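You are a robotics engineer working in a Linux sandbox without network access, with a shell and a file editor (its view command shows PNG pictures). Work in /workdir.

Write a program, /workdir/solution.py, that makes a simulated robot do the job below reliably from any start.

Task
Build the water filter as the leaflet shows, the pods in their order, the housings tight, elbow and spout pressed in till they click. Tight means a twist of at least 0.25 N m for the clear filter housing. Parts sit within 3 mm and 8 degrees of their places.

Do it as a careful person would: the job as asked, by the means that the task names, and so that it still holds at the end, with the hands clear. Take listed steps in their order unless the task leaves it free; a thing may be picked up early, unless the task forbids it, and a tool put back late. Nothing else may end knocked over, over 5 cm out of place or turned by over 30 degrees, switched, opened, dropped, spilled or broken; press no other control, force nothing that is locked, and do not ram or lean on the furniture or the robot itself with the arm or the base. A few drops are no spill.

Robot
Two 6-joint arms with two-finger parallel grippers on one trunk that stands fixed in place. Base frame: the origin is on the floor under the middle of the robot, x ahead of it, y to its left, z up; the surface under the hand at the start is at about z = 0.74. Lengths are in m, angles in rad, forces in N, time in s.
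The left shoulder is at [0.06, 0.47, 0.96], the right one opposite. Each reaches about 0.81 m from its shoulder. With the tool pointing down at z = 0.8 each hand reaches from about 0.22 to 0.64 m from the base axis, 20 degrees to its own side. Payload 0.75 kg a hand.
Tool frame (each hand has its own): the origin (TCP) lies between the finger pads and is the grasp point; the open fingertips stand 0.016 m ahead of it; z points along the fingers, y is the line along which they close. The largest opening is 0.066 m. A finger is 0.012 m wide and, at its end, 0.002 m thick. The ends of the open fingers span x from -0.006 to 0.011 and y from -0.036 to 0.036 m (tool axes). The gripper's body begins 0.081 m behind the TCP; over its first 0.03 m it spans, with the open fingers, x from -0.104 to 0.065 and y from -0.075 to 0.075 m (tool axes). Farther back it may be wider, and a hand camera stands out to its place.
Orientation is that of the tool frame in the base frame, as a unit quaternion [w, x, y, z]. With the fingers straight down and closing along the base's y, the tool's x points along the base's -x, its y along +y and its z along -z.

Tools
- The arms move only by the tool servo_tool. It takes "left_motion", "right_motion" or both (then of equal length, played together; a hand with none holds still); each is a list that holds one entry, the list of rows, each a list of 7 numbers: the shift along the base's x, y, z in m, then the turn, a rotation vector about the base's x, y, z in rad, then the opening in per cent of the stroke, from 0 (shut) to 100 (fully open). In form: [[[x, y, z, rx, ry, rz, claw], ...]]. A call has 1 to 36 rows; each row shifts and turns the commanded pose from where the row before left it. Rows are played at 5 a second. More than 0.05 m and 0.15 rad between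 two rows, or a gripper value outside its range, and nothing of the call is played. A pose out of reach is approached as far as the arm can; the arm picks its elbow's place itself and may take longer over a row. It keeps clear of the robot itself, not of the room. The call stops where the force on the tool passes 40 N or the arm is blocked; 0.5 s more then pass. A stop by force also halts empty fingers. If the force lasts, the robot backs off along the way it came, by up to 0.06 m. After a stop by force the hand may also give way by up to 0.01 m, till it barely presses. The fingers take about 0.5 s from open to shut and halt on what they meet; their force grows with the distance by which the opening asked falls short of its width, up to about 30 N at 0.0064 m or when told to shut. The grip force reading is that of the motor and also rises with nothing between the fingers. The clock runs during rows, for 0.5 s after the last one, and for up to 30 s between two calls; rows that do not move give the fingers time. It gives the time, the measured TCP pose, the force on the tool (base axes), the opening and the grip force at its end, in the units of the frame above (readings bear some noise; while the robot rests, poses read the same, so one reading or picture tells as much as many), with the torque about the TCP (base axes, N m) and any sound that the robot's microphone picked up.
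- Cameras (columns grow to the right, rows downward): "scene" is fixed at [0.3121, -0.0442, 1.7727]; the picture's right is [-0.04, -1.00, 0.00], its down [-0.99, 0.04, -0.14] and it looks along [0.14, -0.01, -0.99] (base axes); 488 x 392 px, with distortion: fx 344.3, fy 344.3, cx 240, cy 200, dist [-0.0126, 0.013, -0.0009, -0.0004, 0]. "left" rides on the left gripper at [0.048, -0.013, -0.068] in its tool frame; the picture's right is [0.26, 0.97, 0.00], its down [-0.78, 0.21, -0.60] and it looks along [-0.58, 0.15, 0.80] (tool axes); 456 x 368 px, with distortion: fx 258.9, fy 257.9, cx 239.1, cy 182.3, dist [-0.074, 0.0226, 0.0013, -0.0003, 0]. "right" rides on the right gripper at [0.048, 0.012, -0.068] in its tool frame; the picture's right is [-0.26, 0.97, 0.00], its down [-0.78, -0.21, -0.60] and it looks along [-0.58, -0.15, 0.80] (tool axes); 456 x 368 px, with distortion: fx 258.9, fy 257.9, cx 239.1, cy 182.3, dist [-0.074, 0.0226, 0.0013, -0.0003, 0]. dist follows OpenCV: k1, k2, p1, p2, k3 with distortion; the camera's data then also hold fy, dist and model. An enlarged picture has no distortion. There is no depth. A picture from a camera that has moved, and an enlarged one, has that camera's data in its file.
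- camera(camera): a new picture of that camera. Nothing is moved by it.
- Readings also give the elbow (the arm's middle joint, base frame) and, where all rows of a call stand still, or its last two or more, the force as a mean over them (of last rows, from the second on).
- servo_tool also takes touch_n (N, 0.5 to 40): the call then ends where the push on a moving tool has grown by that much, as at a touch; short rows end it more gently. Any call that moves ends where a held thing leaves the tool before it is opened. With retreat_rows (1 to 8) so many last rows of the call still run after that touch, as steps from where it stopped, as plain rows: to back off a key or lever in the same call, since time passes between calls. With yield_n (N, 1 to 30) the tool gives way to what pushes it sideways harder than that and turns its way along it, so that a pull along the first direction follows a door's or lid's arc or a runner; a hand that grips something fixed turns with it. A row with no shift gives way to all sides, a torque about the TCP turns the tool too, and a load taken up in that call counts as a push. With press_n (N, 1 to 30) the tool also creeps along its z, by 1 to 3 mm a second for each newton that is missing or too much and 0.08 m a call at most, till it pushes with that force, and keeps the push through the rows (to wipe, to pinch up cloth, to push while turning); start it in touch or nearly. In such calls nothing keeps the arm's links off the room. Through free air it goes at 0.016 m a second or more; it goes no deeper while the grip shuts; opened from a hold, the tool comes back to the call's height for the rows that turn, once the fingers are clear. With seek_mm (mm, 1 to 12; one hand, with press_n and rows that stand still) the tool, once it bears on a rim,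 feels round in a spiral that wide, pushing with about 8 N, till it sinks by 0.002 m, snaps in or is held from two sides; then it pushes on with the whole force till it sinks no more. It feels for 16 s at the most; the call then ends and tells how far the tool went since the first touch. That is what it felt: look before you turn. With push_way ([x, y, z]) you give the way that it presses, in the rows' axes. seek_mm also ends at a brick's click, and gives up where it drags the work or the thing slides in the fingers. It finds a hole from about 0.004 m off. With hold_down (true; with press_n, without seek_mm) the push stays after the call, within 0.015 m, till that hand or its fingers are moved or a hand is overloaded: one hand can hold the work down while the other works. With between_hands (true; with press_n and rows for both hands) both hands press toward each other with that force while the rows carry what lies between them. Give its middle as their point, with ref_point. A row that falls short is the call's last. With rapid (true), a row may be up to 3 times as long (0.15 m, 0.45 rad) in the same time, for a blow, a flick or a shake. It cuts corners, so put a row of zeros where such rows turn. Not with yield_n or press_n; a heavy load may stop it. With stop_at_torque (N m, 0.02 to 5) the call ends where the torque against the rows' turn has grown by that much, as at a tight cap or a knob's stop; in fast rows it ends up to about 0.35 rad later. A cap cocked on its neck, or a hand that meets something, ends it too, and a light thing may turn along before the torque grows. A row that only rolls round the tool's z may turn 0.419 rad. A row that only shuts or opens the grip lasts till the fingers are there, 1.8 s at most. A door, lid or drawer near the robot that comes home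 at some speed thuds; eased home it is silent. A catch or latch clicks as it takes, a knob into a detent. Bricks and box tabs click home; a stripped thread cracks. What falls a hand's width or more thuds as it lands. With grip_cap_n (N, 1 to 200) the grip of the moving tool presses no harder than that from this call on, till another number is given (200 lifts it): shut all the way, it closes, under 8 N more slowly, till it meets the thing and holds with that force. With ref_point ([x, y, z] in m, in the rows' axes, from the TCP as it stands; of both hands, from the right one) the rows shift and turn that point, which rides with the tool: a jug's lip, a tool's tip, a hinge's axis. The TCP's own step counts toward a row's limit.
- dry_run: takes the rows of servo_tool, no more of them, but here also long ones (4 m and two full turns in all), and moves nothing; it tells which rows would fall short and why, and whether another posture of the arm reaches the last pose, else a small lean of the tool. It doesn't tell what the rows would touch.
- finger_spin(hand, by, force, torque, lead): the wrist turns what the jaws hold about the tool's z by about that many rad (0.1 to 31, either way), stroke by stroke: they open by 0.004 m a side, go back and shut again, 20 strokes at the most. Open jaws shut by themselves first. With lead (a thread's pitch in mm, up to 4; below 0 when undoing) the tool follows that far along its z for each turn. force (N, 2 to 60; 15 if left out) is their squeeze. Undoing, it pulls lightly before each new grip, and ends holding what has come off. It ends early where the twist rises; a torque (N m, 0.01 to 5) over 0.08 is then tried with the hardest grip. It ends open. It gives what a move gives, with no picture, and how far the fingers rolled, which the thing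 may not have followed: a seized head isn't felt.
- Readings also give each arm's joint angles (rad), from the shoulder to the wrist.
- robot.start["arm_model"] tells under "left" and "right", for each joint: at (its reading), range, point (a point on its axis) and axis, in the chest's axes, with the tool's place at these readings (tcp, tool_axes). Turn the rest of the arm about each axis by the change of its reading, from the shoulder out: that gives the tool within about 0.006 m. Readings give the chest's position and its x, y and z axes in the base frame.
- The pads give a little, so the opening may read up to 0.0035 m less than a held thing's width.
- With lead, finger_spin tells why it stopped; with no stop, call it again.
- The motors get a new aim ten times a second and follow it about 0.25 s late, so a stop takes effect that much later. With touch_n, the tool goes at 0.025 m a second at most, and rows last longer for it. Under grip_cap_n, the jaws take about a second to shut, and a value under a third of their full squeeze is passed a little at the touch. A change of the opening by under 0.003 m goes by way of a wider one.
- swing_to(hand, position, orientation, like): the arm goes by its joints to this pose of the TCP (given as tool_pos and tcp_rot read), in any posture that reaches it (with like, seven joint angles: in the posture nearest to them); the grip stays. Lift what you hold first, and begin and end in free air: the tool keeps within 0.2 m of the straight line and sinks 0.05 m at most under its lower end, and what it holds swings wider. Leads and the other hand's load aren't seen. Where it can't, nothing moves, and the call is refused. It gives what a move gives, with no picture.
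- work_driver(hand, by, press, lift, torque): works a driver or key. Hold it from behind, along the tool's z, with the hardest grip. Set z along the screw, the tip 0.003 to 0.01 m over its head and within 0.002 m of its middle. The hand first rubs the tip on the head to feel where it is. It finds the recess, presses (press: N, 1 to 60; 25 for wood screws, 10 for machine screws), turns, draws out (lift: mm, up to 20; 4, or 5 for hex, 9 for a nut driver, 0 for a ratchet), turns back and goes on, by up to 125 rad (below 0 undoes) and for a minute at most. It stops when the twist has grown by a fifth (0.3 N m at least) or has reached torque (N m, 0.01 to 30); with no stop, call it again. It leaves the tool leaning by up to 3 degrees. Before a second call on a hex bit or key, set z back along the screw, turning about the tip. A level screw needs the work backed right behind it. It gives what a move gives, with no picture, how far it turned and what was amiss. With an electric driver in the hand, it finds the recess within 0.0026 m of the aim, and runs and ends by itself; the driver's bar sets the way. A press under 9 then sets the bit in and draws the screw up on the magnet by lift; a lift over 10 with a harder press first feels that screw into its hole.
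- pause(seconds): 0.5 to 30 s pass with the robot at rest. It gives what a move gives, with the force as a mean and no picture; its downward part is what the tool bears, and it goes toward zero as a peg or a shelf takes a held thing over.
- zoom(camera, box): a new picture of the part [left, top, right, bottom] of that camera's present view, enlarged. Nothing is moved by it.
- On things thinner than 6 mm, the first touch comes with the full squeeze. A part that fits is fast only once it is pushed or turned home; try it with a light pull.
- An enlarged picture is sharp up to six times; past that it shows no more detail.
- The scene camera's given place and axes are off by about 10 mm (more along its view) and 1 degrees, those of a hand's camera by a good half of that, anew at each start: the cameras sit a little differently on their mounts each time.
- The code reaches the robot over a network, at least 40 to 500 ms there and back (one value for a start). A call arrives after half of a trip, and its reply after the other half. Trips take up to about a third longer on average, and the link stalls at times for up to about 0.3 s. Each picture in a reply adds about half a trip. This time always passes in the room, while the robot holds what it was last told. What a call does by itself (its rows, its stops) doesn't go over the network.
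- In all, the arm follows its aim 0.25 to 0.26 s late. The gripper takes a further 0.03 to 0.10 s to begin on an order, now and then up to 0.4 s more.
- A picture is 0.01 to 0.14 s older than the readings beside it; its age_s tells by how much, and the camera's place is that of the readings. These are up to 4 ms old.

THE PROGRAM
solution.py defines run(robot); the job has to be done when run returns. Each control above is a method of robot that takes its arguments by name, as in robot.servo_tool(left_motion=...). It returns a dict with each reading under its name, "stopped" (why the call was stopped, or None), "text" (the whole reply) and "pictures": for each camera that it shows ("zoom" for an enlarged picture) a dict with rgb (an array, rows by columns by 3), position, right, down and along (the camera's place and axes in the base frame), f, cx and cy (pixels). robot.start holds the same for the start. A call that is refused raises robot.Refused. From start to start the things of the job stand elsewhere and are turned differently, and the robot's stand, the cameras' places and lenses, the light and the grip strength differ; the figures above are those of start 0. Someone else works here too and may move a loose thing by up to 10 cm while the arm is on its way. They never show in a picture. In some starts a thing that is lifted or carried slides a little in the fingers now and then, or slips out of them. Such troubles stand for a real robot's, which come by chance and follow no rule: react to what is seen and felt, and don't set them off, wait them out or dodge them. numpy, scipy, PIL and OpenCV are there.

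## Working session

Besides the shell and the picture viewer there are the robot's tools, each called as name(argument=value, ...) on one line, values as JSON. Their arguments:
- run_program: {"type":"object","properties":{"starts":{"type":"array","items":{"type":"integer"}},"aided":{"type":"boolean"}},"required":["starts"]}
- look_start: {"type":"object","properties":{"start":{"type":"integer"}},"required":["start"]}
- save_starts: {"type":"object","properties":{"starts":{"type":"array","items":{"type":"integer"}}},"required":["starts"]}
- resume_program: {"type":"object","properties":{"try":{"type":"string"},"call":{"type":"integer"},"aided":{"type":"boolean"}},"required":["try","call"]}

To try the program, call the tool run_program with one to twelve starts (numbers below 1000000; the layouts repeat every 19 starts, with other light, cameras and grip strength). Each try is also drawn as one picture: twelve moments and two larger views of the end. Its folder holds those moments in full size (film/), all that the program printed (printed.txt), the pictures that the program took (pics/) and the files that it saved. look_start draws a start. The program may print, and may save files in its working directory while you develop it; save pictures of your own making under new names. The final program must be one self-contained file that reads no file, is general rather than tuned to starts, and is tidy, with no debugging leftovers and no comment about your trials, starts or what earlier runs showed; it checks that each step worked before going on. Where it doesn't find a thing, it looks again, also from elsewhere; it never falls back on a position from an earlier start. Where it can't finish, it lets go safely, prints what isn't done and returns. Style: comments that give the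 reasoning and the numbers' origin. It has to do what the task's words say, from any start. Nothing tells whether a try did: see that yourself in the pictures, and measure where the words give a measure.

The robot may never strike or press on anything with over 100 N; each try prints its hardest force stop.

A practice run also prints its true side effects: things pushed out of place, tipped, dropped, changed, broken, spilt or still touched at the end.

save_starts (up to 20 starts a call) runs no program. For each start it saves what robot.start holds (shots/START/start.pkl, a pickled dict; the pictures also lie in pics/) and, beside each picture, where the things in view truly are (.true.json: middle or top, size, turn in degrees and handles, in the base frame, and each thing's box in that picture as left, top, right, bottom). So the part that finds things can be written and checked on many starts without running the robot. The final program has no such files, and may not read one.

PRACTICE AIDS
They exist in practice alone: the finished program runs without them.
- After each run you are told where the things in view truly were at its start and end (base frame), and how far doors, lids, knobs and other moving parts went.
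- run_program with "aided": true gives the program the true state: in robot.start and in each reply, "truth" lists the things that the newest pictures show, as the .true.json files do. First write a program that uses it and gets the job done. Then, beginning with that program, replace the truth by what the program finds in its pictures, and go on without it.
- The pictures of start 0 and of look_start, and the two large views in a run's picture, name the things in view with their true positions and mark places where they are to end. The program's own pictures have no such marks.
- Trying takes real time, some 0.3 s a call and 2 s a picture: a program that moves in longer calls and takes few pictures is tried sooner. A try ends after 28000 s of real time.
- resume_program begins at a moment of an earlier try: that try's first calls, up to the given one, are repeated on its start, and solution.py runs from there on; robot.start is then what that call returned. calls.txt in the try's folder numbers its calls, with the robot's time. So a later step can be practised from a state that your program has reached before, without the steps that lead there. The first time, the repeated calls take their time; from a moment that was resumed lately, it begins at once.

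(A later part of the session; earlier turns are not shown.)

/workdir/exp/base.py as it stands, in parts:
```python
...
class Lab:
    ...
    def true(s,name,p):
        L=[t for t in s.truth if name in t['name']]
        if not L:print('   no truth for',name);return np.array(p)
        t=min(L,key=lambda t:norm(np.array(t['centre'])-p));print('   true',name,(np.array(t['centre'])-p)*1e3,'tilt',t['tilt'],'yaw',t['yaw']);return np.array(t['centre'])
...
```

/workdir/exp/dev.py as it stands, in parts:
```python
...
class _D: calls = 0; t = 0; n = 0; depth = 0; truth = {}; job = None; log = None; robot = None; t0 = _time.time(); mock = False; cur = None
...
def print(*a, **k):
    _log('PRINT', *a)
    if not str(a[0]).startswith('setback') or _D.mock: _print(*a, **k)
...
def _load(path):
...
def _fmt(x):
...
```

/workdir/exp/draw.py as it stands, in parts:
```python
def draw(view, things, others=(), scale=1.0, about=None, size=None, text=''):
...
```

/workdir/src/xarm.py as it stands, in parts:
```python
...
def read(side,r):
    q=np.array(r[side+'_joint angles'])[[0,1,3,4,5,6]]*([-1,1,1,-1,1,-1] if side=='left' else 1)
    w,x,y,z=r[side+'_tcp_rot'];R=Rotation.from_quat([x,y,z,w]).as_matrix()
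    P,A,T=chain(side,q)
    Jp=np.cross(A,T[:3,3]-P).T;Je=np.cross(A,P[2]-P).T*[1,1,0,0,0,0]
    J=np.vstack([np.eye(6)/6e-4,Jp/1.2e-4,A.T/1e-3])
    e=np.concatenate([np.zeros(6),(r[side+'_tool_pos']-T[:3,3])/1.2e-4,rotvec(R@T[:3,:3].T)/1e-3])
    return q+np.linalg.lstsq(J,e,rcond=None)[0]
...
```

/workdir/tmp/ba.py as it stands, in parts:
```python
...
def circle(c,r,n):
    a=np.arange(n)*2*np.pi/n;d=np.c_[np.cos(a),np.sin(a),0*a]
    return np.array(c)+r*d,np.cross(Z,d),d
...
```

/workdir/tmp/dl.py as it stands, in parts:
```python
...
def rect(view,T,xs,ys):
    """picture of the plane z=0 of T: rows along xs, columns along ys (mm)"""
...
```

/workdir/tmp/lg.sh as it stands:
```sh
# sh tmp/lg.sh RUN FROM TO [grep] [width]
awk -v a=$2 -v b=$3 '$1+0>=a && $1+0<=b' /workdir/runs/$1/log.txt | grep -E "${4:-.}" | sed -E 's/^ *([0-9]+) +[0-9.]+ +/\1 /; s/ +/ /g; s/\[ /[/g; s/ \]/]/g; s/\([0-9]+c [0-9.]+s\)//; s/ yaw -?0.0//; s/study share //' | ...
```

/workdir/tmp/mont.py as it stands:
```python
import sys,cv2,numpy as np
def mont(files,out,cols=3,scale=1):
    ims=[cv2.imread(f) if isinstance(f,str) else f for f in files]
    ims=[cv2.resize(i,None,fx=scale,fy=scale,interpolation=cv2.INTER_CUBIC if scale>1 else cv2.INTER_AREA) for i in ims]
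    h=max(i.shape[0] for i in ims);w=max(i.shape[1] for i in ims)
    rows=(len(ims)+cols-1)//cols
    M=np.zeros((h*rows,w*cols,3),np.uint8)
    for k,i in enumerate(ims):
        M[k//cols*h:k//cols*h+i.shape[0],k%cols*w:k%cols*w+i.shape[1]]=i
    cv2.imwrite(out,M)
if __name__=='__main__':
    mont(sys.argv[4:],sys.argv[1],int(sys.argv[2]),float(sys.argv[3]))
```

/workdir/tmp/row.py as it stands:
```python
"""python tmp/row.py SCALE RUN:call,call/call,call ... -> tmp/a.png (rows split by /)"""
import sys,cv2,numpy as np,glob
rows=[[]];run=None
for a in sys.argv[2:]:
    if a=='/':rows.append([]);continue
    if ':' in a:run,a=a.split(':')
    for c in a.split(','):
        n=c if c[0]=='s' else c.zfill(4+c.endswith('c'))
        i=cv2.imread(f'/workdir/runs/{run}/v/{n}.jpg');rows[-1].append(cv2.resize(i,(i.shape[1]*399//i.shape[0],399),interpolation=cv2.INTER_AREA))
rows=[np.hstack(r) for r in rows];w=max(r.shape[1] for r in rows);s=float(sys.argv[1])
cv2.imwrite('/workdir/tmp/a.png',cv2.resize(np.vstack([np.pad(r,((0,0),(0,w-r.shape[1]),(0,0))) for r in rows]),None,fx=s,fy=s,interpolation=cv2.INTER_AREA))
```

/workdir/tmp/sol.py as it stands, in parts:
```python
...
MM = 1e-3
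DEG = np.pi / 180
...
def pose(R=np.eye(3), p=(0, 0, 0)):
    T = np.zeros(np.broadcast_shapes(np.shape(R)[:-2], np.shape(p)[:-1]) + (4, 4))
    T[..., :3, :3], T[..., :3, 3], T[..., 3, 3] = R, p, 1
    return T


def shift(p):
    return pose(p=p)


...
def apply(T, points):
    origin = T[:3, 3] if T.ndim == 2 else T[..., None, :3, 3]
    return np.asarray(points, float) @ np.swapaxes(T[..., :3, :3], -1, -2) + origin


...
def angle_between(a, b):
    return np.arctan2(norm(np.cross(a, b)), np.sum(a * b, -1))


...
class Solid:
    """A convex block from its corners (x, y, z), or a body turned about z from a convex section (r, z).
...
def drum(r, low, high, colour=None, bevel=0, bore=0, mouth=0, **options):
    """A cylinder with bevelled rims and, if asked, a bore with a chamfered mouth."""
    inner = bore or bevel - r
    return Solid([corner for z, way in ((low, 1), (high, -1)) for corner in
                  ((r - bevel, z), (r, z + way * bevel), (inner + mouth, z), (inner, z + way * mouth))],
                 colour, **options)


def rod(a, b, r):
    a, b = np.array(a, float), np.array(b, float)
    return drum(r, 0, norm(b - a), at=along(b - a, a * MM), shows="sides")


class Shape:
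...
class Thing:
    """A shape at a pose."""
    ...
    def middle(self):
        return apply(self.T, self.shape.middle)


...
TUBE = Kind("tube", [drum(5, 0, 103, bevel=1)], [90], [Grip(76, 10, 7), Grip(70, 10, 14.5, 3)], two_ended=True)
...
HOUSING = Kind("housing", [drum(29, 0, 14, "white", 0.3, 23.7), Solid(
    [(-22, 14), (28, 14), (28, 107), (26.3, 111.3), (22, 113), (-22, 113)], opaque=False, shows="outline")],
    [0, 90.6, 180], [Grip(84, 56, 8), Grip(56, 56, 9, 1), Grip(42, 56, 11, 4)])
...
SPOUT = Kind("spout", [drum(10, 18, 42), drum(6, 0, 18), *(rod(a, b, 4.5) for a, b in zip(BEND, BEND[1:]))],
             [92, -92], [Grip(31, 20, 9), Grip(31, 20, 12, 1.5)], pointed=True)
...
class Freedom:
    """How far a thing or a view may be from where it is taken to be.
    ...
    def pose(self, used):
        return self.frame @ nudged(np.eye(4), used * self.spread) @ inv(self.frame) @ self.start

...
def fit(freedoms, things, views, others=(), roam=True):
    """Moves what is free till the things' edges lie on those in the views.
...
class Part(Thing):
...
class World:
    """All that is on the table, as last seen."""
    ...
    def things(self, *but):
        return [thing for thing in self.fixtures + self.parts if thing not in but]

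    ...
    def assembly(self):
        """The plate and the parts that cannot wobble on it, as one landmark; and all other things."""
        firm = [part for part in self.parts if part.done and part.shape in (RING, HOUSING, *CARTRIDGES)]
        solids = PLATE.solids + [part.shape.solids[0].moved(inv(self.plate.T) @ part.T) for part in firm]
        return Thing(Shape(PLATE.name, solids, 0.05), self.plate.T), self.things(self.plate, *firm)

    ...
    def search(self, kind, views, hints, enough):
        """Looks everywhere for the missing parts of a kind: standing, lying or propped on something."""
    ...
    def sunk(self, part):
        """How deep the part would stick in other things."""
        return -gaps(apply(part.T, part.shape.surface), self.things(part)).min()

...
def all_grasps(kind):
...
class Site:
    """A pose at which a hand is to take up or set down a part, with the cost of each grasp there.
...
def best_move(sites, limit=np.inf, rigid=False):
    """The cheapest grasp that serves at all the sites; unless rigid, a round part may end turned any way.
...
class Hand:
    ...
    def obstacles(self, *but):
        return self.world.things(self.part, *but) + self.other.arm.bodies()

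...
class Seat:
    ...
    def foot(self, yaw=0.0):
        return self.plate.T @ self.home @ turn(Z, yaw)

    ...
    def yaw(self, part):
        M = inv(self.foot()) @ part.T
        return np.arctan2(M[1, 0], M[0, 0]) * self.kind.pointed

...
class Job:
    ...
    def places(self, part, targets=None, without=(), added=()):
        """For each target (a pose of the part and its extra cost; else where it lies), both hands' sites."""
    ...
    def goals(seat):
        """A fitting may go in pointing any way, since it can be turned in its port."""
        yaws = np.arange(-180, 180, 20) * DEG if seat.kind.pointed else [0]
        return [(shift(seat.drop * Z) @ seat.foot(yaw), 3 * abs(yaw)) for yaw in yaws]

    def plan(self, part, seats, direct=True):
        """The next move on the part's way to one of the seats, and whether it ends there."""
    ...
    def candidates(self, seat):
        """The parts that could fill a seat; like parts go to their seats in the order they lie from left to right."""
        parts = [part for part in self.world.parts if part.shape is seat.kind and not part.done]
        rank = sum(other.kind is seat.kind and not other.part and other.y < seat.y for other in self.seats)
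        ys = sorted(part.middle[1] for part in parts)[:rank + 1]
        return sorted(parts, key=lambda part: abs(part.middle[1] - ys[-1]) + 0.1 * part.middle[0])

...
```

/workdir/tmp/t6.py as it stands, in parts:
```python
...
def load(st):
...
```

View /workdir/tmp/a.png

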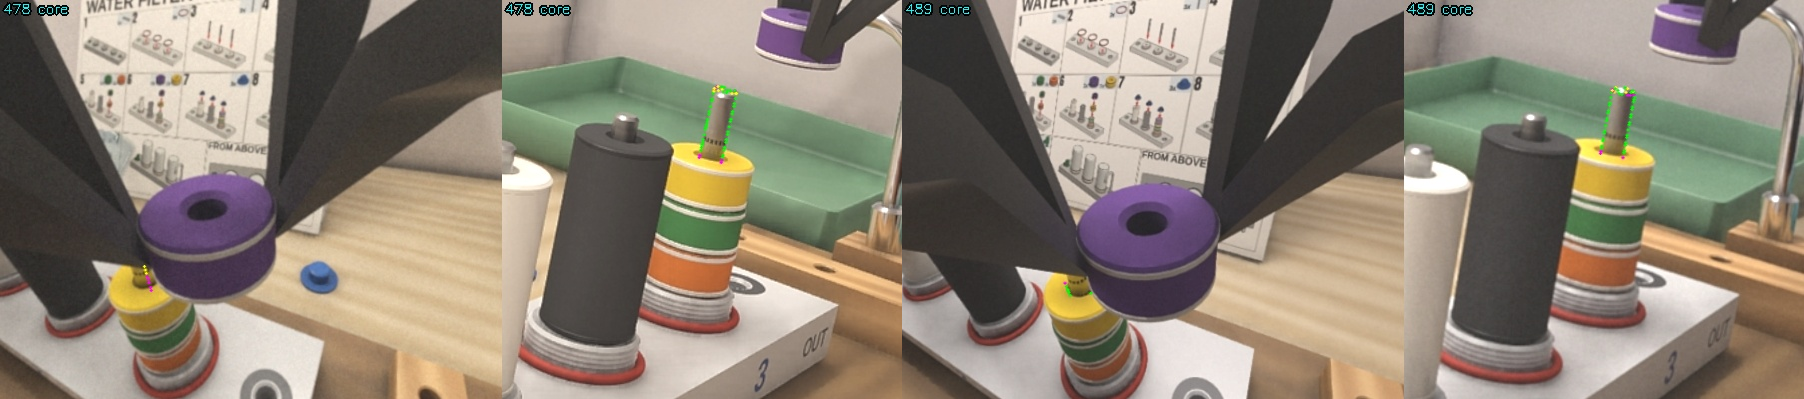

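```bash
cd /workdir && f(){ sh tmp/lg.sh $1 $2 $3 'plan|study|core|PRINT|STOP|advance|stroke' 250 | sed -E 's/foot \[[^]]*\]//; s/\| plate.*cam/cam/'; echo; }; f 027_start24 168 187; f 027_start24 808 824; f 027_start24 1072 1086; sh tmp/lg.sh 027_start26 208 216 . 200; sh tmp/lg.sh 027_start23 893 901 . 300; grep -h 'plan ->.*elbow' runs/027_*/log.txt | sed -E 's/ +/ /g; s/.*plan -> //; s/elbow//g' | cut -c1-200
```

```text
169 plan -> right c4.0 [tube@[550. -253. 810.] t0 c1.8 hd-63 tl55 q[0.7 0.9 1.2 -0.9 1.5 2.2]] [tube@[616. 74. 834.] t0 c2.2 hd41 tl55 q[0.8 1.1 0.6 -0.2 0.4 0.3]] True 
173 [0.67] | tube d[1.7 0.5 -1.4] r3.8 tilt 3.8 
176 [0.68] | tube d[1.4 1.2 -0.7] r0.6 tilt 0.6 
178 [0.66] | tube d[1.1 1.3 -1.8] r5.1 tilt 5.1 
180 advance -> off [1.5 -0.4 0.4] 0.3deg F [-0.8 -0.5 2.3] 
183 [0.72] | tube d[0.4 0.4 2.2] r1.2 tilt 4.2 
186 [0.82 0.58] | tube d[-0.1 0.2 -0.3] r3.4 tilt 3.5 cam [-2.9 2.8 1.4] | vs mouth [4.6 0.9 20.7]  
186 PRINT setback: out of reach

812 plan -> left c5.7 [housing@[441. 268. 782.] t91 c2.3 hd-144 tl21 q[-0.3 0.7 1.5 -0.4 1.2 -0.7]] [housing@[616. 74. 848.] t0 c3.4 hd1 tl70 q[-0.9 0.9 1.2 1.5 0.8 -1.9]] True 
816 [0.82] | housing d[0.1 -1.7 1.2] r0.2 tilt 90.8 
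819 [0.81] | housing d[0. -1.5 1.1] r0.2 tilt 90.9 
820 advance -> off [-0.3 -0.6 -0.2] 0.5deg F [-1.4 0.7 2.2] 
823 [0.79] | housing d[4. 1.5 -0.9] r0.6 tilt 90.6 
823 PRINT setback: the housing cannot be put there as it is held

1075 plan -> left c12.4 [elbow@[506. -33. 759.] t92 c7.5 hd-35 tl22 q[-0.9 1.1 0.8 0.1 0.9 2.7]] [elbow@[606. 136. 789.] t0 c4.8 hd-89 tl70 q[-0.3 1.1 1. -1.5 1.2 2.1]] True 
1078 [0.72] | elbow d[-1.7 2.1 1.3] r2.4 tilt 93.7 
1080 [0.69] | elbow d[-1.5 2.3 1.6] r0.7 tilt 92.1 
1082 advance -> off [-0.3 -0.6 1.4] 0.2deg F [-7.9 8.5 2.9] 
1085 [0.71] | elbow d[-0.8 0. 0.5] r0.8 tilt 92.1 
1085 PRINT setback: the elbow cannot be put there as it is held

210 inspect tube True share 0.81 tilt 0.3 | vs mouth [-0.2 0.2 -13.8] foot [-0.1 0.2 0.2] 
211 CHECKPOINT fill tube at station 2 real 668s cpu 88s mem 370MB
211 fill tube at station 2
215 survey -> missing [] weak [('housing', 0.42)] 
215 access -> tube@[546. -249. 810.] t0 [] 0.2 
215 plan -> NO_MOVE False 
215 access -> tube@[599. -249. 810.] t0 [] 0.8 
215 plan -> NO_MOVE False 
215 PRINT setback: no tube is within reach
215 fill tube at station 2
894 grip -> w 55.2 
895 STOP servo_tool stopped in row 11 (left hand): the torque grew by the amount asked; the commanded pose is now the measured one | time_s: 1561.7 left_tool_pos: [0.5944, 0.0189, 0.8878] left_tcp_rot: [0.413, 0.221, 0.877, -0.103] left_ft_force: [3.5, -1.9, -2.4] left_wrist_torque: [-0.24, 0.19, -0
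898 settle -> off [-2.3 1.6 -0.1] 0.3deg trim [0. -75. 155. 29. -68. -64.] 
899 grip -> w 55.2 
900 STOP servo_tool stopped in row 28 (left hand): the held thing left the tool; the commanded pose is now the measured one | time_s: 1578.5 left_tool_pos: [0.6036, 0.0482, 0.8785] left_tcp_rot: [0.337, 0.491, 0.772, -0.221] left_ft_force: [2.0, 0.8, 4.6] left_wrist_torque: [0.02, 0.13, -0.16] left_
900 PRINT setback: the left arm stopped: stopped in row 28 (left hand): the held thing left the tool; the commanded pose is now the measured one
900 lose housing@[593. 14. 850.] t0
901 grip -> w 16.8 
right c34.1 [@[ 378. -336. 779.] t0 c4.6 hd-90 tl65 q[ 0.8 0.9 1.5 -0.7 1.7 2.6]] [@[ 323. -108. 762.] t90 c12.6 hd-90 tl25 q[ 1. 1. 1. -0.2 1.5 -0.5]] False (0c 1.2s)
right c31.8 [@[ 321. -109. 760.] t94 c4.5 hd100 tl16 q[ 0.8 0.6 1.7 0.4 0.7 -1. ]] [@[383. -87. 762.] t90 c10.6 hd90 tl20 q[ 0.7 0.7 1.5 0.4 0.7 -1.1]] False (0c 1.7s)
left c10.2 [@[383. -85. 762.] t92 c4.6 hd-97 tl43 q[-0.8 1. 1.1 -0.9 0.7 1.3]] [@[505. 122. 789.] t0 c5.7 hd-90 tl50 q[-0.4 0.9 1.3 -1.1 0.9 -1.3]] True (0c 0.2s)
right c35.0 [@[ 456. -380. 779.] t0 c5.9 hd-90 tl50 q[ 0.5 0.8 1.6 -0.7 1.4 -0.7]] [@[484. 7. 762.] t90 c11.2 hd0 tl40 q[ 1. 1. 1.1 -0.8 0.8 1.5]] False (0c 1.2s)
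right c34.4 [@[ 483. -323. 779.] t0 c4.1 hd-90 tl60 q[ 0.7 0.9 1.3 -0.8 1.7 2.5]] [@[505. -36. 762.] t90 c13.6 hd-30 tl30 q[ 1. 1.1 0.8 -0.6 1.3 -1.4]] False (0c 1.3s)
left c12.4 [@[506. -33. 759.] t92 c7.5 hd-35 tl22 q[-0.9 1.1 0.8 0.1 0.9 2.7]] [@[606. 136. 789.] t0 c4.8 hd-89 tl70 q[-0.3 1.1 1. -1.5 1.2 2.1]] True (0c 0.2s)
left c9.8 [@[417. 265. 761.] t94 c5.6 hd147 tl29 q[-0.5 0.9 1.3 -0.1 1.5 -0. ]] [@[606. 136. 789.] t0 c4.2 hd-89 tl65 q[-0.3 1.1 1. -1.4 1.1 2. ]] True (0c 0.1s)
left c10.3 [@[421. 263. 761.] t94 c6.0 hd145 tl29 q[-0.6 0.9 1.2 -0. 1.5 -0. ]] [@[606. 136. 789.] t0 c4.2 hd-90 tl65 q[-0.3 1.1 1. -1.4 1.1 2. ]] True (0c 0.2s)
right c34.0 [@[ 420. -348. 780.] t0 c4.7 hd-90 tl65 q[ 0.8 0.9 1.5 -0.8 1.7 2.6]] [@[ 363. -120. 762.] t90 c12.6 hd-90 tl25 q[ 1. 1. 1. -0.3 1.5 -0.5]] False (0c 1.2s)
left c11.7 [@[ 364. -114. 761.] t95 c7.4 hd-97 tl30 q[-1. 1. 1. -0.5 0.8 -2.3]] [@[543. 114. 789.] t0 c4.3 hd-89 tl65 q[-0.3 1. 1.3 -1.4 1.1 2.1]] True (0c 0.1s)
left c10.6 [@[357. 240. 760.] t93 c6.8 hd115 tl33 q[-0.8 0.8 1.4 0.2 1.5 0.2]] [@[543. 113. 789.] t0 c3.8 hd-89 tl60 q[-0.3 0.9 1.3 -1.3 1. 2. ]] True (0c 0.1s)
left c8.7 [@[356. 239. 762.] t90 c5.8 hd177 tl40 q[-0.5 0.9 1.4 -0.2 1.6 -0.4]] [@[543. 113. 789.] t0 c2.9 hd-89 tl50 q[-0.4 0.9 1.3 -1. 1. 1.8]] True (0c 0.2s)
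right c34.2 [@[ 404. -361. 780.] t0 c4.7 hd-90 tl65 q[ 0.7 0.9 1.5 -0.7 1.7 2.7]] [@[ 408. -173. 762.] t90 c12.7 hd-90 tl25 q[ 0.8 1. 1. -0.2 1.5 -0.6]] False (0c 1.7s)
left c10.5 [@[ 407. -173. 760.] t92 c5.4 hd-92 tl52 q[-0.9 1.1 0.9 -1.2 0.6 1.5]] [@[529. 98. 789.] t0 c5.1 hd-89 tl40 q[-0.4 0.8 1.3 -0.9 0.9 -1.5]] True (0c 0.3s)
```

```bash
cd /workdir && sh tmp/lg.sh 027_start23 840 935 'stroke|settle|STOP|twist|inspect|study' 150 | sed -E 's/the commanded pose is now the measured one//; s/servo_tool stopped//' | cut -c1-190 | awk 'NR<5||NR>18'; grep 'stroke ->' runs/027_start23/log.txt | sed -E 's/ +/ /g' | cut -c1-220; grep -h 'settle' runs/027_*/log.txt | python -c "
import sys,re,numpy as np
T=np.array([[float(x) for x in re.search(r'trim \[(.*?)\]',l).group(1).split()] for l in sys.stdin]);print(len(T),np.sort(np.abs(T).max(1))[-12:])"
```

```text
845 inspect housing True share 0.72 tilt 0.6 | vs mouth [-0.1 0.4 -3.5] foot [-0.1 0.4 0.2] 
845 stroke -> left c8.8 [housing@[592. 16. 851.] t0 c3.4 hd0 tl50 q[-0.9 1.1 0.5 0.7 1. -1.1]] [housing@[592. 16. 851.] t0 c2.2 hd-79 tl50 q[-0.5 1.1 
849 settle -> off [-0.5 1.4 -1.2] 0.3deg trim [2. -11. 13. 2. -2. -3.] 
851 [0.52] | plate [1.3 -1.3 -0.8 5.1] cam [2.4 -5.1 1.4] 
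895 STOP  in row 11 (left hand): the torque grew by the amount asked;  | time_s: 1561.7 le
898 settle -> off [-2.3 1.6 -0.1] 0.3deg trim [0. -75. 155. 29. -68. -64.] 
900 STOP  in row 28 (left hand): the held thing left the tool;  | time_s: 1578.5 left_tool
907 inspect housing True share 0.70 tilt 0.5 | vs mouth [-0.1 0.3 -10.] foot [-0.1 0.3 -6.3] 
907 stroke -> left c4.4 [housing@[593. 14. 844.] t0 c1.9 hd-9 tl45 q[-0.8 1.1 0.6 0.6 0.9 -0.9]] [housing@[593. 14. 844.] t0 c1.3 hd-69 tl45 q[-0.6 1.
910 settle -> off [0.8 -0.2 0.7] 0.2deg trim [0. -4. 5. 5. 1. -3.] 
912 [0.54] | plate [-2.2 -0.6 1.3 -11.7] cam [1.5 -3. 1.3] 
915 STOP  in row 3 (left hand): the torque grew by the amount asked;  | time_s: 1606.2 lef
918 settle -> off [-2. -0.5 -1.7] 0.8deg trim [5. 3. 0. -0. 2. 5.] 
920 STOP  in row 3 (left hand): the torque grew by the amount asked;  | time_s: 1616.2 lef
927 inspect housing True share 0.69 tilt 0.7 | vs mouth [0. 0.3 -10.1] foot [0. 0.3 -6.4] 
 756 1212.4 stroke -> right c6.2 [housing@[594. -76. 850.] t0 c1.1 hd80 tl40 q[ 0.5 0.9 0.8 0.7 1. -1.2]] [housing@[594. -76. 850.] t0 c2.7 hd-19 tl40 q[ 0.8 1.1 0.5 -0.6 1.3 1.2]] -1.734 (0c 0.3s)
 845 1422.4 stroke -> left c8.8 [housing@[592. 16. 851.] t0 c3.4 hd0 tl50 q[-0.9 1.1 0.5 0.7 1. -1.1]] [housing@[592. 16. 851.] t0 c2.2 hd-79 tl50 q[-0.5 1.1 0.6 -0.8 0.9 1.2]] -1.388 (0c 0.2s)
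 907 1587.2 stroke -> left c4.4 [housing@[593. 14. 844.] t0 c1.9 hd-9 tl45 q[-0.8 1.1 0.6 0.6 0.9 -0.9]] [housing@[593. 14. 844.] t0 c1.3 hd-69 tl45 q[-0.6 1. 0.7 -0.6 0.8 0.9]] -1.041 (0c 0.3s)
 966 1692.4 stroke -> right c9.4 [housing@[ 592. -168. 850.] t1 c2.4 hd98 tl30 q[ 0.3 1. 0.7 0.6 1.4 -1.5]] [housing@[ 592. -168. 850.] t1 c2.9 hd-39 tl30 q[ 0.7 0.9 0.7 -0.5 1.4 1.4]] -2.428 (0c 0.4s)
707 [ 29.  30.  31.  32.  37.  43.  47.  47.  48.  50.  59. 155.]
```

```bash
cd /workdir
cat > tmp/c6.py <<'E'
exec(open('/workdir/tmp/dl.py').read())
J=_load('runs/027_start26/ck_0211.pkl');_D.job=J;W=J.world
print([_fmt(p) for p in W.parts]);print([str(s) for s in J.seats if s.part])
seat=J.seats[4]
for h in J.hands:
    s=Site(h,Thing(TUBE,J.goals(seat)[0][0]),all_grasps(TUBE),h.obstacles());print(s.rise,np.isfinite(s.cost).sum(),_fmt(best_move([s])))
p=J.candidates(seat)[0]
for pl in J.places(p)[::3]:
  for s in pl:print(s.rise,np.isfinite(s.cost).sum(),_fmt(best_move([s])))
print(_fmt(J.plan(p,[seat])))
E
python tmp/c6.py
```

```text
['tube@[ 546. -249.  810.] t0', 'tube@[ 599. -249.  810.] t0', 'elbow@[ 425. -320.  780.] t0', 'spout@[ 571. -321.  832.] t0', 'green pod@[476. -10. 762.] t0', 'yellow pod@[ 312. -291.  762.] t0', 'purple pod@[438. 126. 762.] t0', 'cap@[530. 290. 760.] t0', 'cap@[655.  50. 752.] t20', 'cap@[ 284. -121.  748.] t0', 'black cartridge@[ 414. -168.  792.] t0', 'white cartridge@[ 661. -221.  778.] t1', 'housing@[450. 249. 809.] t0', 'housing@[674. 170. 797.] t0', 'orange pod@[455. -96. 762.] t0', 'housing@[561. -19. 839.] t0', 'ring@[557.  77. 783.] t0', 'ring@[557. -13. 783.] t0', 'ring@[ 557. -103.  782.] t0', 'tube@[557.  77. 832.] t0']
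['ring at station 1', 'ring at station 2', 'ring at station 3', 'tube at station 1']
0.13000000000000003 144 NO_MOVE
0.13000000000000003 230 NO_MOVE
0.035 0 NO_MOVE
0.035 997 right c0.2 [tube@[ 546. -249.  810.] t0 c0.2 hd0 tl25 q[ 0.5  0.5  1.7 -0.5  0.5  0.8]]
0.035 0 NO_MOVE
0.035 560 right c3.6 [tube@[ 546. -249.  810.] t180 c3.6 hd-10 tl30 q[ 0.6  0.6  1.8 -0.8  0.5  1.4]]
NO_MOVE False
```

View /workdir/runs/027_start26/v/s0215.jpg

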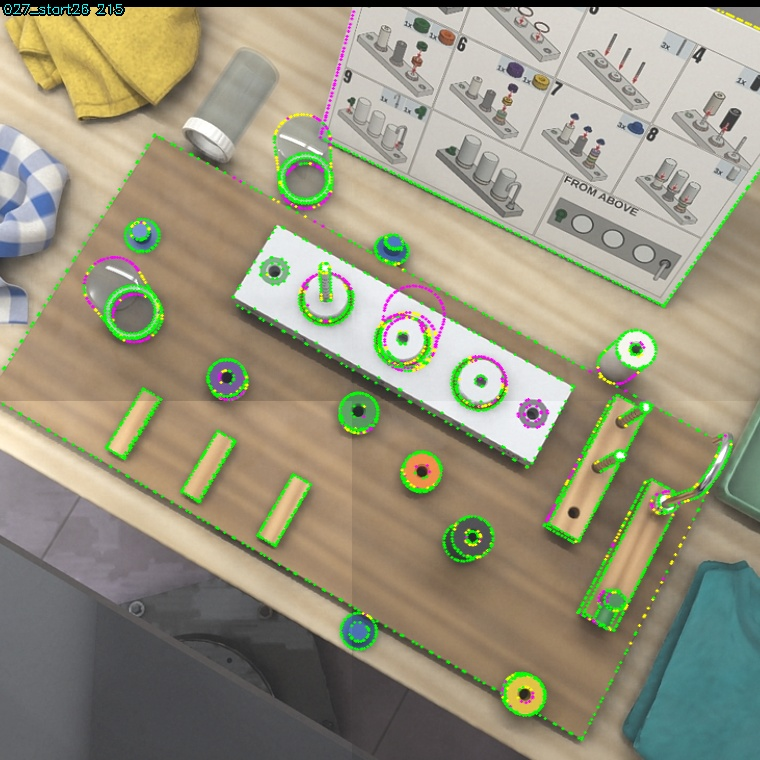

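```bash
cd /workdir && ls runs/027_start26/v/search*; grep -E 'search housing|survey' runs/027_start26/log.txt | sed -E 's/ +/ /g' | cut -c1-130 | head -8; cat tmp/ts.py; cat > tmp/c7.py <<'E'
exec(open('/workdir/tmp/dl.py').read())
W,views=_load(sorted(glob.glob('runs/027_start26/v/search*'))[0])
W.parts=[p for p in W.parts if p.shape is not HOUSING];W.missing=[HOUSING]*3
w=World.weigh
def ww(s,p,v):a=_fmt(p);r=w(s,p,v);print(a,'->',_fmt(p),'%.2f sunk %.1f'%(r,s.sunk(p)*1e3)) if p.middle[1]>.25 and p.middle[0]>.6 else 0;return r
World.weigh=ww
W.search(HOUSING,views,views[0],.43);print(W.board.T[:3,3],[_fmt(p) for p in W.parts[-3:]])
cv2.imwrite('tmp/a.png',np.hstack([draw(v,[],scale=400,about=np.array([.72,.32,.77]),size=.25)[:399] for v in views]))
E
python tmp/c7.py
```

```text
runs/027_start26/v/search0059.pkl
 59 89.1 search housing ['housing@[450. 250. 809.] t0', 'housing@[674. 171. 797.] t0']
 59 89.1 search housing ['housing@[562. -13. 839.] t0']
 59 89.1 survey -> missing [] weak [] (12c 33.9s)
 64 126.1 survey -> missing [] weak [('housing', 0.42)] (4c 1.2s)
 69 145.4 survey -> missing [] weak [('housing', 0.42)] (4c 1.1s)
 106 201.9 survey -> missing [] weak [('housing', 0.42)] (4c 1.1s)
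 148 268.7 survey -> missing [] weak [('housing', 0.42)] (4c 1.4s)
 179 316.5 survey -> missing [] weak [('housing', 0.42)] (4c 1.1s)
"""search test on saved first surveys"""
exec(open('/workdir/tmp/dl.py').read())
import json
for st in map(int,sys.argv[1:]):
    fs=sorted(glob.glob(f'runs/0*_start{st}/v/search00[56]*'))
    if not fs:continue
    W,views=_load(fs[0]);t0=time.time()
    behind = apply(W.plate.T, grid(np.arange(0.07, 0.35, 0.005), np.arange(-0.2, 0.2, 0.005), [-0.04]))
    L=[t for t in W.fixtures if t.shape is LEAFLET][0];L.T=W.locate(Shape('l', LEAFLET.solids + PRINT, 0.05), views[0], behind, 0.025).T
    W.fixtures+=[Thing(TRUNK,np.eye(4)),Thing(WALL,W.board.T)]
    S={};_w=World.weigh
    def w(s,part,v):S[part]=_w(s,part,v);return S[part]
    World.weigh=w;W.find_missing(views);World.weigh=_w
    G=shift(np.array({4:(.05,-.05,0),5:(.05,0,0),14:(.05,0,0),12:(0,-.05,0),17:(0,-.1,0),18:(0,-.1,0)}.get(st%19,(0,0,0)))+[.54807,-.0301,.7817])@inv(W.plate.T)
    T=[t for f in glob.glob(f'shots/{st%19}/pics/*true.json') for v in json.load(open(f)).values() if isinstance(v,list) for t in v];odd=[]
    for p in W.parts:
        m=apply(G,p.middle);K=[x for x in T if all(w in x['name'] for w in p.shape.name.split()) and norm(m-x['centre'])<.04]
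        if K and (norm(m-K[0]['centre'])>.0035 or abs(p.tilt/DEG-K[0]['tilt'])>5):odd.append((p.shape.name,((m-K[0]['centre'])*1e3).round().tolist(),round(p.tilt/DEG),K[0]['tilt']))
    false=max([(round(float(s),2),p.shape.name) for p,s in S.items() if all(norm(p.middle-o.middle)>.03 for o in W.parts if o.shape is p.shape)],default=0)
    print(st,'%.0fs'%(time.time()-t0),[k.name for k in W.missing],odd,'low',[(p.shape.name,round(float(S[p]),2)) for p in W.parts if S.get(p,1)<.55],'false',false,flush=True)
    cv2.imwrite(f'tmp/mock/s{st:02d}.png',draw(views[0],W.things(),scale=760,about=W.board.T[:3,3]+.05*X,size=.8,text=str(st)))
    J=object.__new__(Job);J.world=W;J.hands=[Hand(W,a) for a in W.arms];J.seats=leaflet_seats(W.plate);J._skip=4;_save(J,f'tmp/mock/ck{st}.pkl')
[ 0.5 -0.   0.8] ['housing@[450. 250. 809.] t0', 'housing@[674. 171. 797.] t0', 'housing@[562. -13. 839.] t0']
```

```bash
cd /workdir && cat > tmp/c7.py <<'E'
exec(open('/workdir/tmp/dl.py').read())
import json
print([(t['centre'],t['tilt'],t['yaw']) for f in glob.glob('shots/7/pics/*scene*true.json') for v in json.load(open(f)).values() if isinstance(v,list) for t in v if 'hous' in t['name']])
print([_fmt(p) for p in _load('tmp/mock/ck7.pkl').world.parts if p.shape is HOUSING])
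W,views=_load(sorted(glob.glob('runs/027_start26/v/search*'))[0])
W.parts=[p for p in W.parts if p.shape is not HOUSING];W.missing=[HOUSING]*3
sw=sweep
def sweep(*a):
    r=sw(*a);print([(round(float(s),2),_fmt(Part(HOUSING,T))[8:]) for s,T in r[:60:6]]);print([(k,round(float(s),2),_fmt(Part(HOUSING,T))[8:]) for k,(s,T) in enumerate(r) if T[0,3]>.6 and T[1,3]>.25][:5]);return r
W.search(HOUSING,views,views[0],.55);W.search(HOUSING,views,views[0],.43)
E
python tmp/c7.py
```

```text
[([0.663, 0.152, 0.796], 0, 101.0)]Traceback (most recent call last):
  File "/workdir/tmp/c7.py", line 4, in <module>
    print([_fmt(p) for p in _load('tmp/mock/ck7.pkl').world.parts if p.shape is HOUSING])
                            ~~~~~^^^^^^^^^^^^^^^^^^^^
  File "exp/dev.py", line 49, in _load
    with open(path, 'rb') as f: return U(f).load()
         ~~~~^^^^^^^^^^^^
FileNotFoundError: [Errno 2] No such file or directory: 'tmp/mock/ck7.pkl'
```

View /workdir/tmp/a.png

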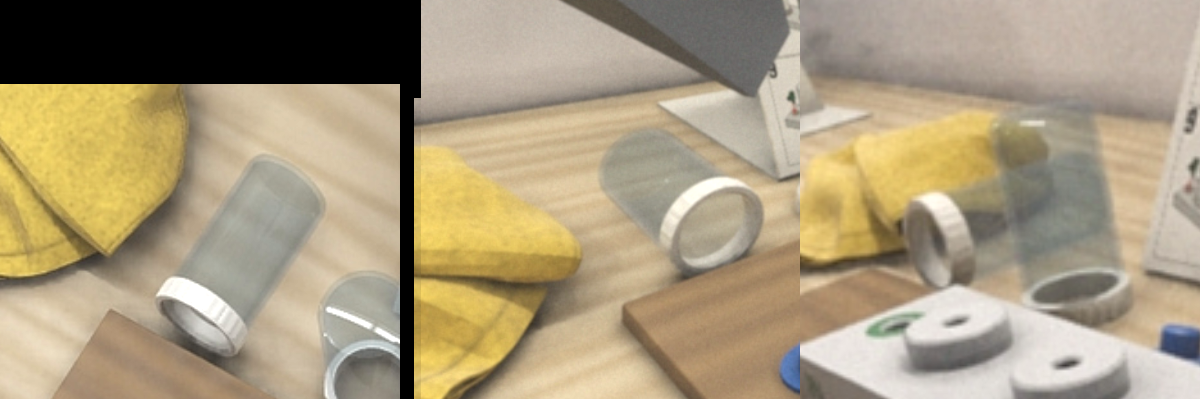

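```bash
cd /workdir && sed -i '/ck7/d' tmp/c7.py && python tmp/c7.py; ls tmp/mock/ck*.pkl | tr '\n' ' '; cat tmp/mock.py tmp/mockall.sh
```

```text
[([0.663, 0.152, 0.796], 0, 101.0)]
[(0.76, '[450. 252. 808.] t0'), (0.69, '[ 530. -114.  845.] t30'), (0.68, '[536. -90. 845.] t30'), (0.68, '[529. -12. 845.] t30'), (0.67, '[530. -96. 845.] t30'), (0.66, '[553. -42. 845.] t30'), (0.66, '[541.   6. 845.] t30'), (0.65, '[542. -84. 845.] t30'), (0.65, '[432. 228. 815.] t30'), (0.64, '[560. -84. 859.] t30')]
[(172, 0.54, '[702. 277. 769.] t91'), (209, 0.5, '[690. 271. 797.] t52'), (230, 0.47, '[714. 277. 769.] t91'), (311, 0.4, '[684. 271. 797.] t52'), (314, 0.39, '[702. 283. 769.] t91')]
[(0.73, '[649. 151. 803.] t30'), (0.68, '[536. -90. 845.] t30'), (0.67, '[541. -36. 845.] t30'), (0.66, '[541.   6. 845.] t30'), (0.65, '[535.  90. 845.] t30'), (0.65, '[560. -84. 859.] t30'), (0.63, '[571.  -6. 859.] t30'), (0.63, '[559. -36. 857.] t30'), (0.62, '[ 536. -138.  839.] t52'), (0.62, '[523. -42. 839.] t52')]
[(127, 0.51, '[708. 277. 769.] t91'), (131, 0.49, '[696. 271. 797.] t52'), (159, 0.44, '[684. 265. 797.] t52'), (160, 0.44, '[708. 277. 769.] t91'), (208, 0.37, '[702. 277. 769.] t91')]
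tmp/mock/ck0.pkl tmp/mock/ck1.pkl tmp/mock/ck10.pkl tmp/mock/ck11.pkl tmp/mock/ck12.pkl tmp/mock/ck13.pkl tmp/mock/ck14.pkl tmp/mock/ck15.pkl tmp/mock/ck16.pkl tmp/mock/ck17.pkl tmp/mock/ck18.pkl tmp/mock/ck2.pkl tmp/mock/ck3.pkl tmp/mock/ck4.pkl tmp/mock/ck5.pkl tmp/mock/ck6.pkl tmp/mock/ck8.pkl tmp/mock/ck9.pkl """kinematics-only stand-in for the robot, from a checkpoint: python tmp/mock.py CK.pkl [tag] -> tmp/mock/TAG.txt"""
import sys,os
os.environ['OPENBLAS_NUM_THREADS']='1';os.chdir('/workdir')
exec(compile(open('tmp/sol.py').read(),'tmp/sol.py','exec'));exec(compile(open('exp/dev.py').read(),'exp/dev.py','exec'))
_CFG.clear();_CFG['tries']=2;_D.mock=True
class R:
    class Refused(Exception):pass
    start={};t=0;w={'left':.066,'right':.066};got=0;turned=0
    def rep(s,stopped=None):
        r=dict(stopped=stopped,text='',time_s=s.t)
        for a in _D.job.world.arms:
            h=a.side;q=a.goal;T=a.links(q)[2]
            r.update({h+'_joint angles':np.insert(q*a.mirror,2,0),h+'_tool_pos':T[:3,3],h+'_tcp_rot':np.roll(Rotation.from_matrix(T[:3,:3]).as_quat(),1),h+'_grip_width':s.w[h],h+'_wrist_torque':np.zeros(3),h+'_ft_force':np.zeros(3)})
        return r
    def servo_tool(s,**k):
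        for h in s.w:
            for row in k.get(h+'_motion',[[]])[0]:s.w[h]=row[6]*.00066 or s.got;s.t+=.2
        s.t+=.8
        if 'stop_at_torque' in k:
            s.turned+=abs(sum(row[5] for h in s.w for row in k.get(h+'_motion',[[]])[0]))
            if s.turned>21:
                a=[h.arm for h in _D.job.hands if h.part][0];a.goal=a.q;return s.rep('torque')
        return s.rep()
    def swing_to(s,**k):return s.rep()
    def pause(s,**k):return s.rep()
r=R()
_g=Hand.grasp
def g(s,part,width,*a,**k):r.got=width-.001;return _g(s,part,width,*a,**k)
Hand.grasp=g
_s=Hand.screw
def sc(s,part,*a):r.turned=0;_s(s,part,*a);part.T=shift(-.008*Z)@part.T
Hand.screw=sc
_p=Hand.press
def pr(s,*a):_p(s,*a);return True
Hand.press=pr
def ins(W,p):
    p.T=_D.cur.foot(_D.cur.yaw(p))@shift(-SCREWED*Z*(_D.cur.height(p)<-.003));return True
World.inspect=ins;fit=lambda *a,**k:[.8]
Hand.study=lambda *a:.8;Hand.views=lambda *a,**k:[];World.survey=lambda *a,**k:None
tag=sys.argv[2] if len(sys.argv)>2 else sys.argv[1].split('start')[1].split('/')[0]
_D.log=open(f'tmp/mock/{tag}.txt','w');_D.robot=_Robot(r);_D.resume=sys.argv[1]
_run(_D.robot);L=open(f'tmp/mock/{tag}.txt').read()
_print(tag,sum(bool(s.part) for s in _D.job.seats),'seats',L.count(' relay '),'relays',_D.calls,'calls %.0f s sim, %.0f s cpu'%(r.t,_time.process_time()),_res.getrusage(0).ru_maxrss//1024,'MB')
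cd /workdir; for s in ${@:-0 1 2 3 4 5 6 7 8 9 10 11 12 13 14 15 16 17 18}; do [ -f tmp/mock/ck$s.pkl ] && echo $s; done | xargs -P2 -I{} sh -c 'python tmp/mock.py tmp/mock/ck{}.pkl {} 2>&1 | cut -c1-110 | uniq | tail -4 | sed "s/^/[{}] /"'
```

```bash
cd /workdir && cat > tmp/c8.py <<'E'
exec(open('/workdir/tmp/dl.py').read())
ims=[]
def gridded(v,T,xs,zs,k=5):
    # plane through the axis, facing the camera if xs is symmetric
    im=rect(v,T@pose(np.array([[0,1,0],[0,0,-1],[-1,0,0.]])),-np.arange(zs[1],zs[0],-1/k),np.arange(xs[0],xs[1],1/k))
    im=np.clip(im*(240/np.quantile(im,.98)),0,255).astype(np.uint8)
    for z in range(zs[0]//10*10+10,zs[1],10):
        cv2.putText(im,str(z),(0,int((zs[1]-z)*k)),0,.35,(0,0,255))
        for x in range(xs[0]//10*10+10,xs[1],10):cv2.circle(im,(int((x-xs[0])*k),int((zs[1]-z)*k)),1,(0,0,255),-1)
    return im
W,views,part,cur=_load('runs/027_start27/v/1739.pkl');base,others=W.assembly();others=[t for t in others if t is not part]
for i in (1,2):ims.append(gridded(views[i],cur.foot(),(-75,20),(10,160),4))
cv2.imwrite('tmp/b.png',draw(views[0],[Thing(SPOUT,cur.foot())],scale=600,about=part.middle,size=.16))
for r,c in(('21',1007),('21',1059)):
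    h,views,fr,cur=_load(f'runs/027_start{r}/v/{c}.pkl');p=fr[0].subject
    if c==1059:p.T=cur.foot()
    fit([Freedom(p,3*MM,.03,shift(p.anchor))],[p],views,h.world.things());ims.append(gridded(views[0],p.T,(-75,20),(10,160),4))
cv2.imwrite('tmp/a.png',np.hstack([i[:599] for i in ims]+[cv2.imread('tmp/b.png')[:599,150:450]]))
E
python tmp/c8.py
```

```text
(no output)
```

View /workdir/tmp/a.png

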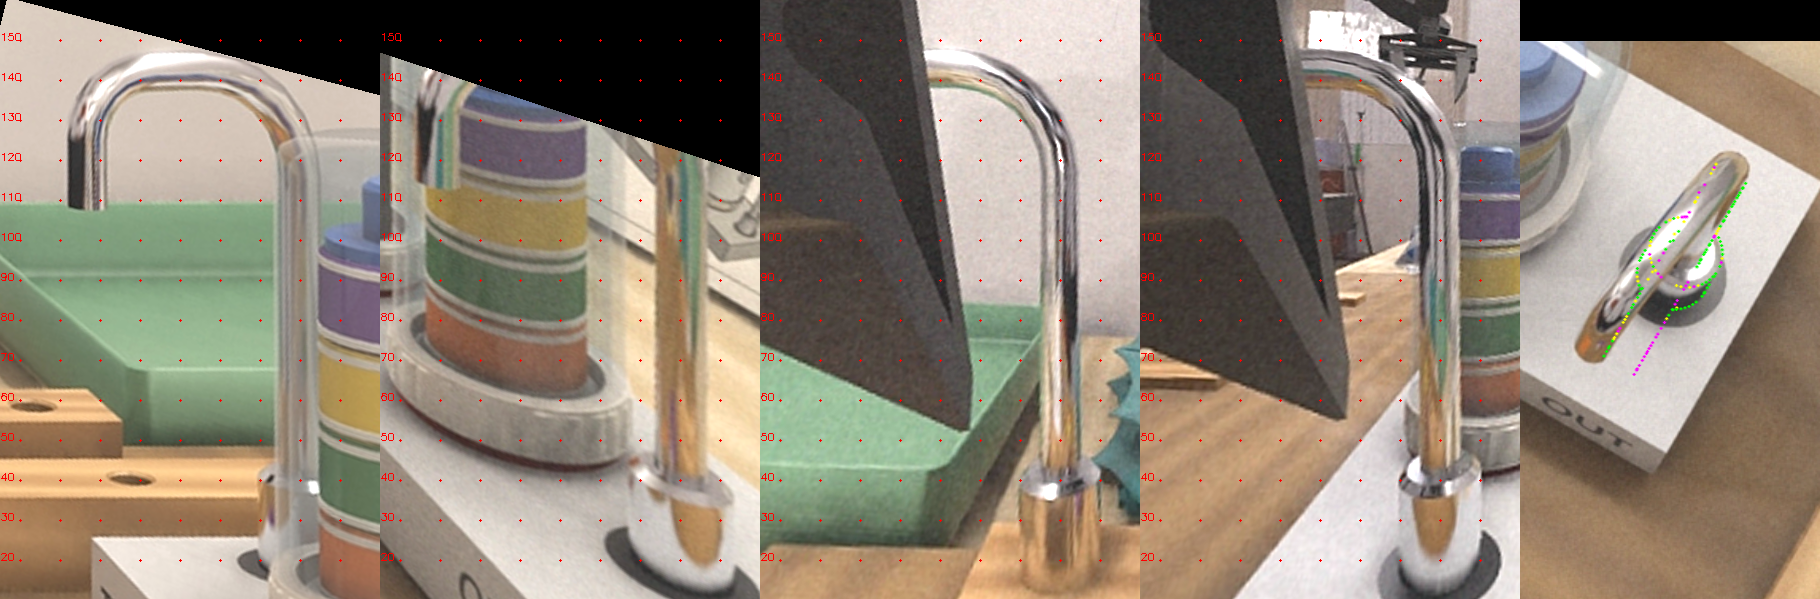

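```bash
cd /workdir && cat > tmp/c8.py <<'E'
exec(open('/workdir/tmp/dl.py').read())
np.set_printoptions(precision=2)
def mk(R,S,H,r,C,b):
    B=[(0,0,C),*((x+R*np.cos(a+q),0,H-R+R*np.sin(a+q)) for x,q in((-R,0),(R-S,np.pi/2)) for a in np.linspace(0,np.pi/2,5)),(-S,0,110)]
    return Shape('spout',[Solid([(-8,18),(10,18),(10,C-b),(10-b,C),(-8,C)]),drum(6,0,18),*(rod(a,b,r) for a,b in zip(B,B[1:]))])
D=[]
for r,c in(('27',1739),('27',1198),('27',1390),('21',1046),('21',1375),('21',1083)):
    W,views,part,cur=_load(f'runs/027_start{r}/v/{c}.pkl');base,others=W.assembly();D.append([views,[base]+[t for t in others if t.shape is not SPOUT],cur,cur.foot()])
for r,c in(('21',1007),('21',1059),('21',1765)):
    h,views,fr,cur=_load(f'runs/027_start{r}/v/{c}.pkl');D.append([views,h.world.things(fr[0].subject),cur,fr[0].subject.T if c==1007 else cur.foot()])
def ev(p,roam=False):
    K=mk(*p);o=[]
    for d in D:
        t=Thing(K,d[3]);o.append(fit([Freedom(t,2*MM,(.02,.02,.08),shift(apply(t.T,.03*Z)))],[t],d[0],d[1],roam=roam)[0])
        if roam:d[3]=t.T;print('%.2f'%o[-1],(t.T-d[2].foot())[:3,3]*1e3,'yaw %.1f tilt %.1f'%(d[2].yaw(t)/DEG,angle_between(t.T[:3,2],Z)/DEG))
    return np.mean(o)
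p=np.array([22,56,142.5,4.5,42,2.]);best=ev(p,True)
for st in(1,.5):
  for k,s in enumerate([2,1,1,.3,1,.8]):
    for sg in(1,-1):
        while 1:
            q=p.copy();q[k]+=sg*s*st;e=ev(q)
            if e>best+.001:p,best=q,e
            else:break
  print(p,best)
ev(p,True)
E
time python tmp/c8.py | tail -11
```

```text
[ 24.   56.  142.5   4.8  41.    2. ] 0.7024766614226406
[ 25.   56.  143.    4.8  41.    2. ] 0.7051514063758688
0.68 [ 0.42 -0.19  1.38] yaw -8.0 tilt 0.3
0.66 [ 0.76 -0.13  2.62] yaw -1.8 tilt 2.6
0.69 [1.16 0.81 2.57] yaw 9.7 tilt 3.2
0.68 [ 0.6  -0.18  2.6 ] yaw 4.2 tilt 2.1
0.67 [ 0.5  -0.04  2.48] yaw 2.1 tilt 2.2
0.66 [0.79 0.8  2.81] yaw 13.1 tilt 3.3
0.74 [ -20.06 -154.68   -3.86] yaw -179.3 tilt 3.4
0.78 [-0.24  2.91  0.8 ] yaw 2.3 tilt 2.4
0.77 [-0.21  2.9   0.66] yaw 3.0 tilt 3.5
real	0m14.841s
user	0m14.673s
sys	0m0.156s
```

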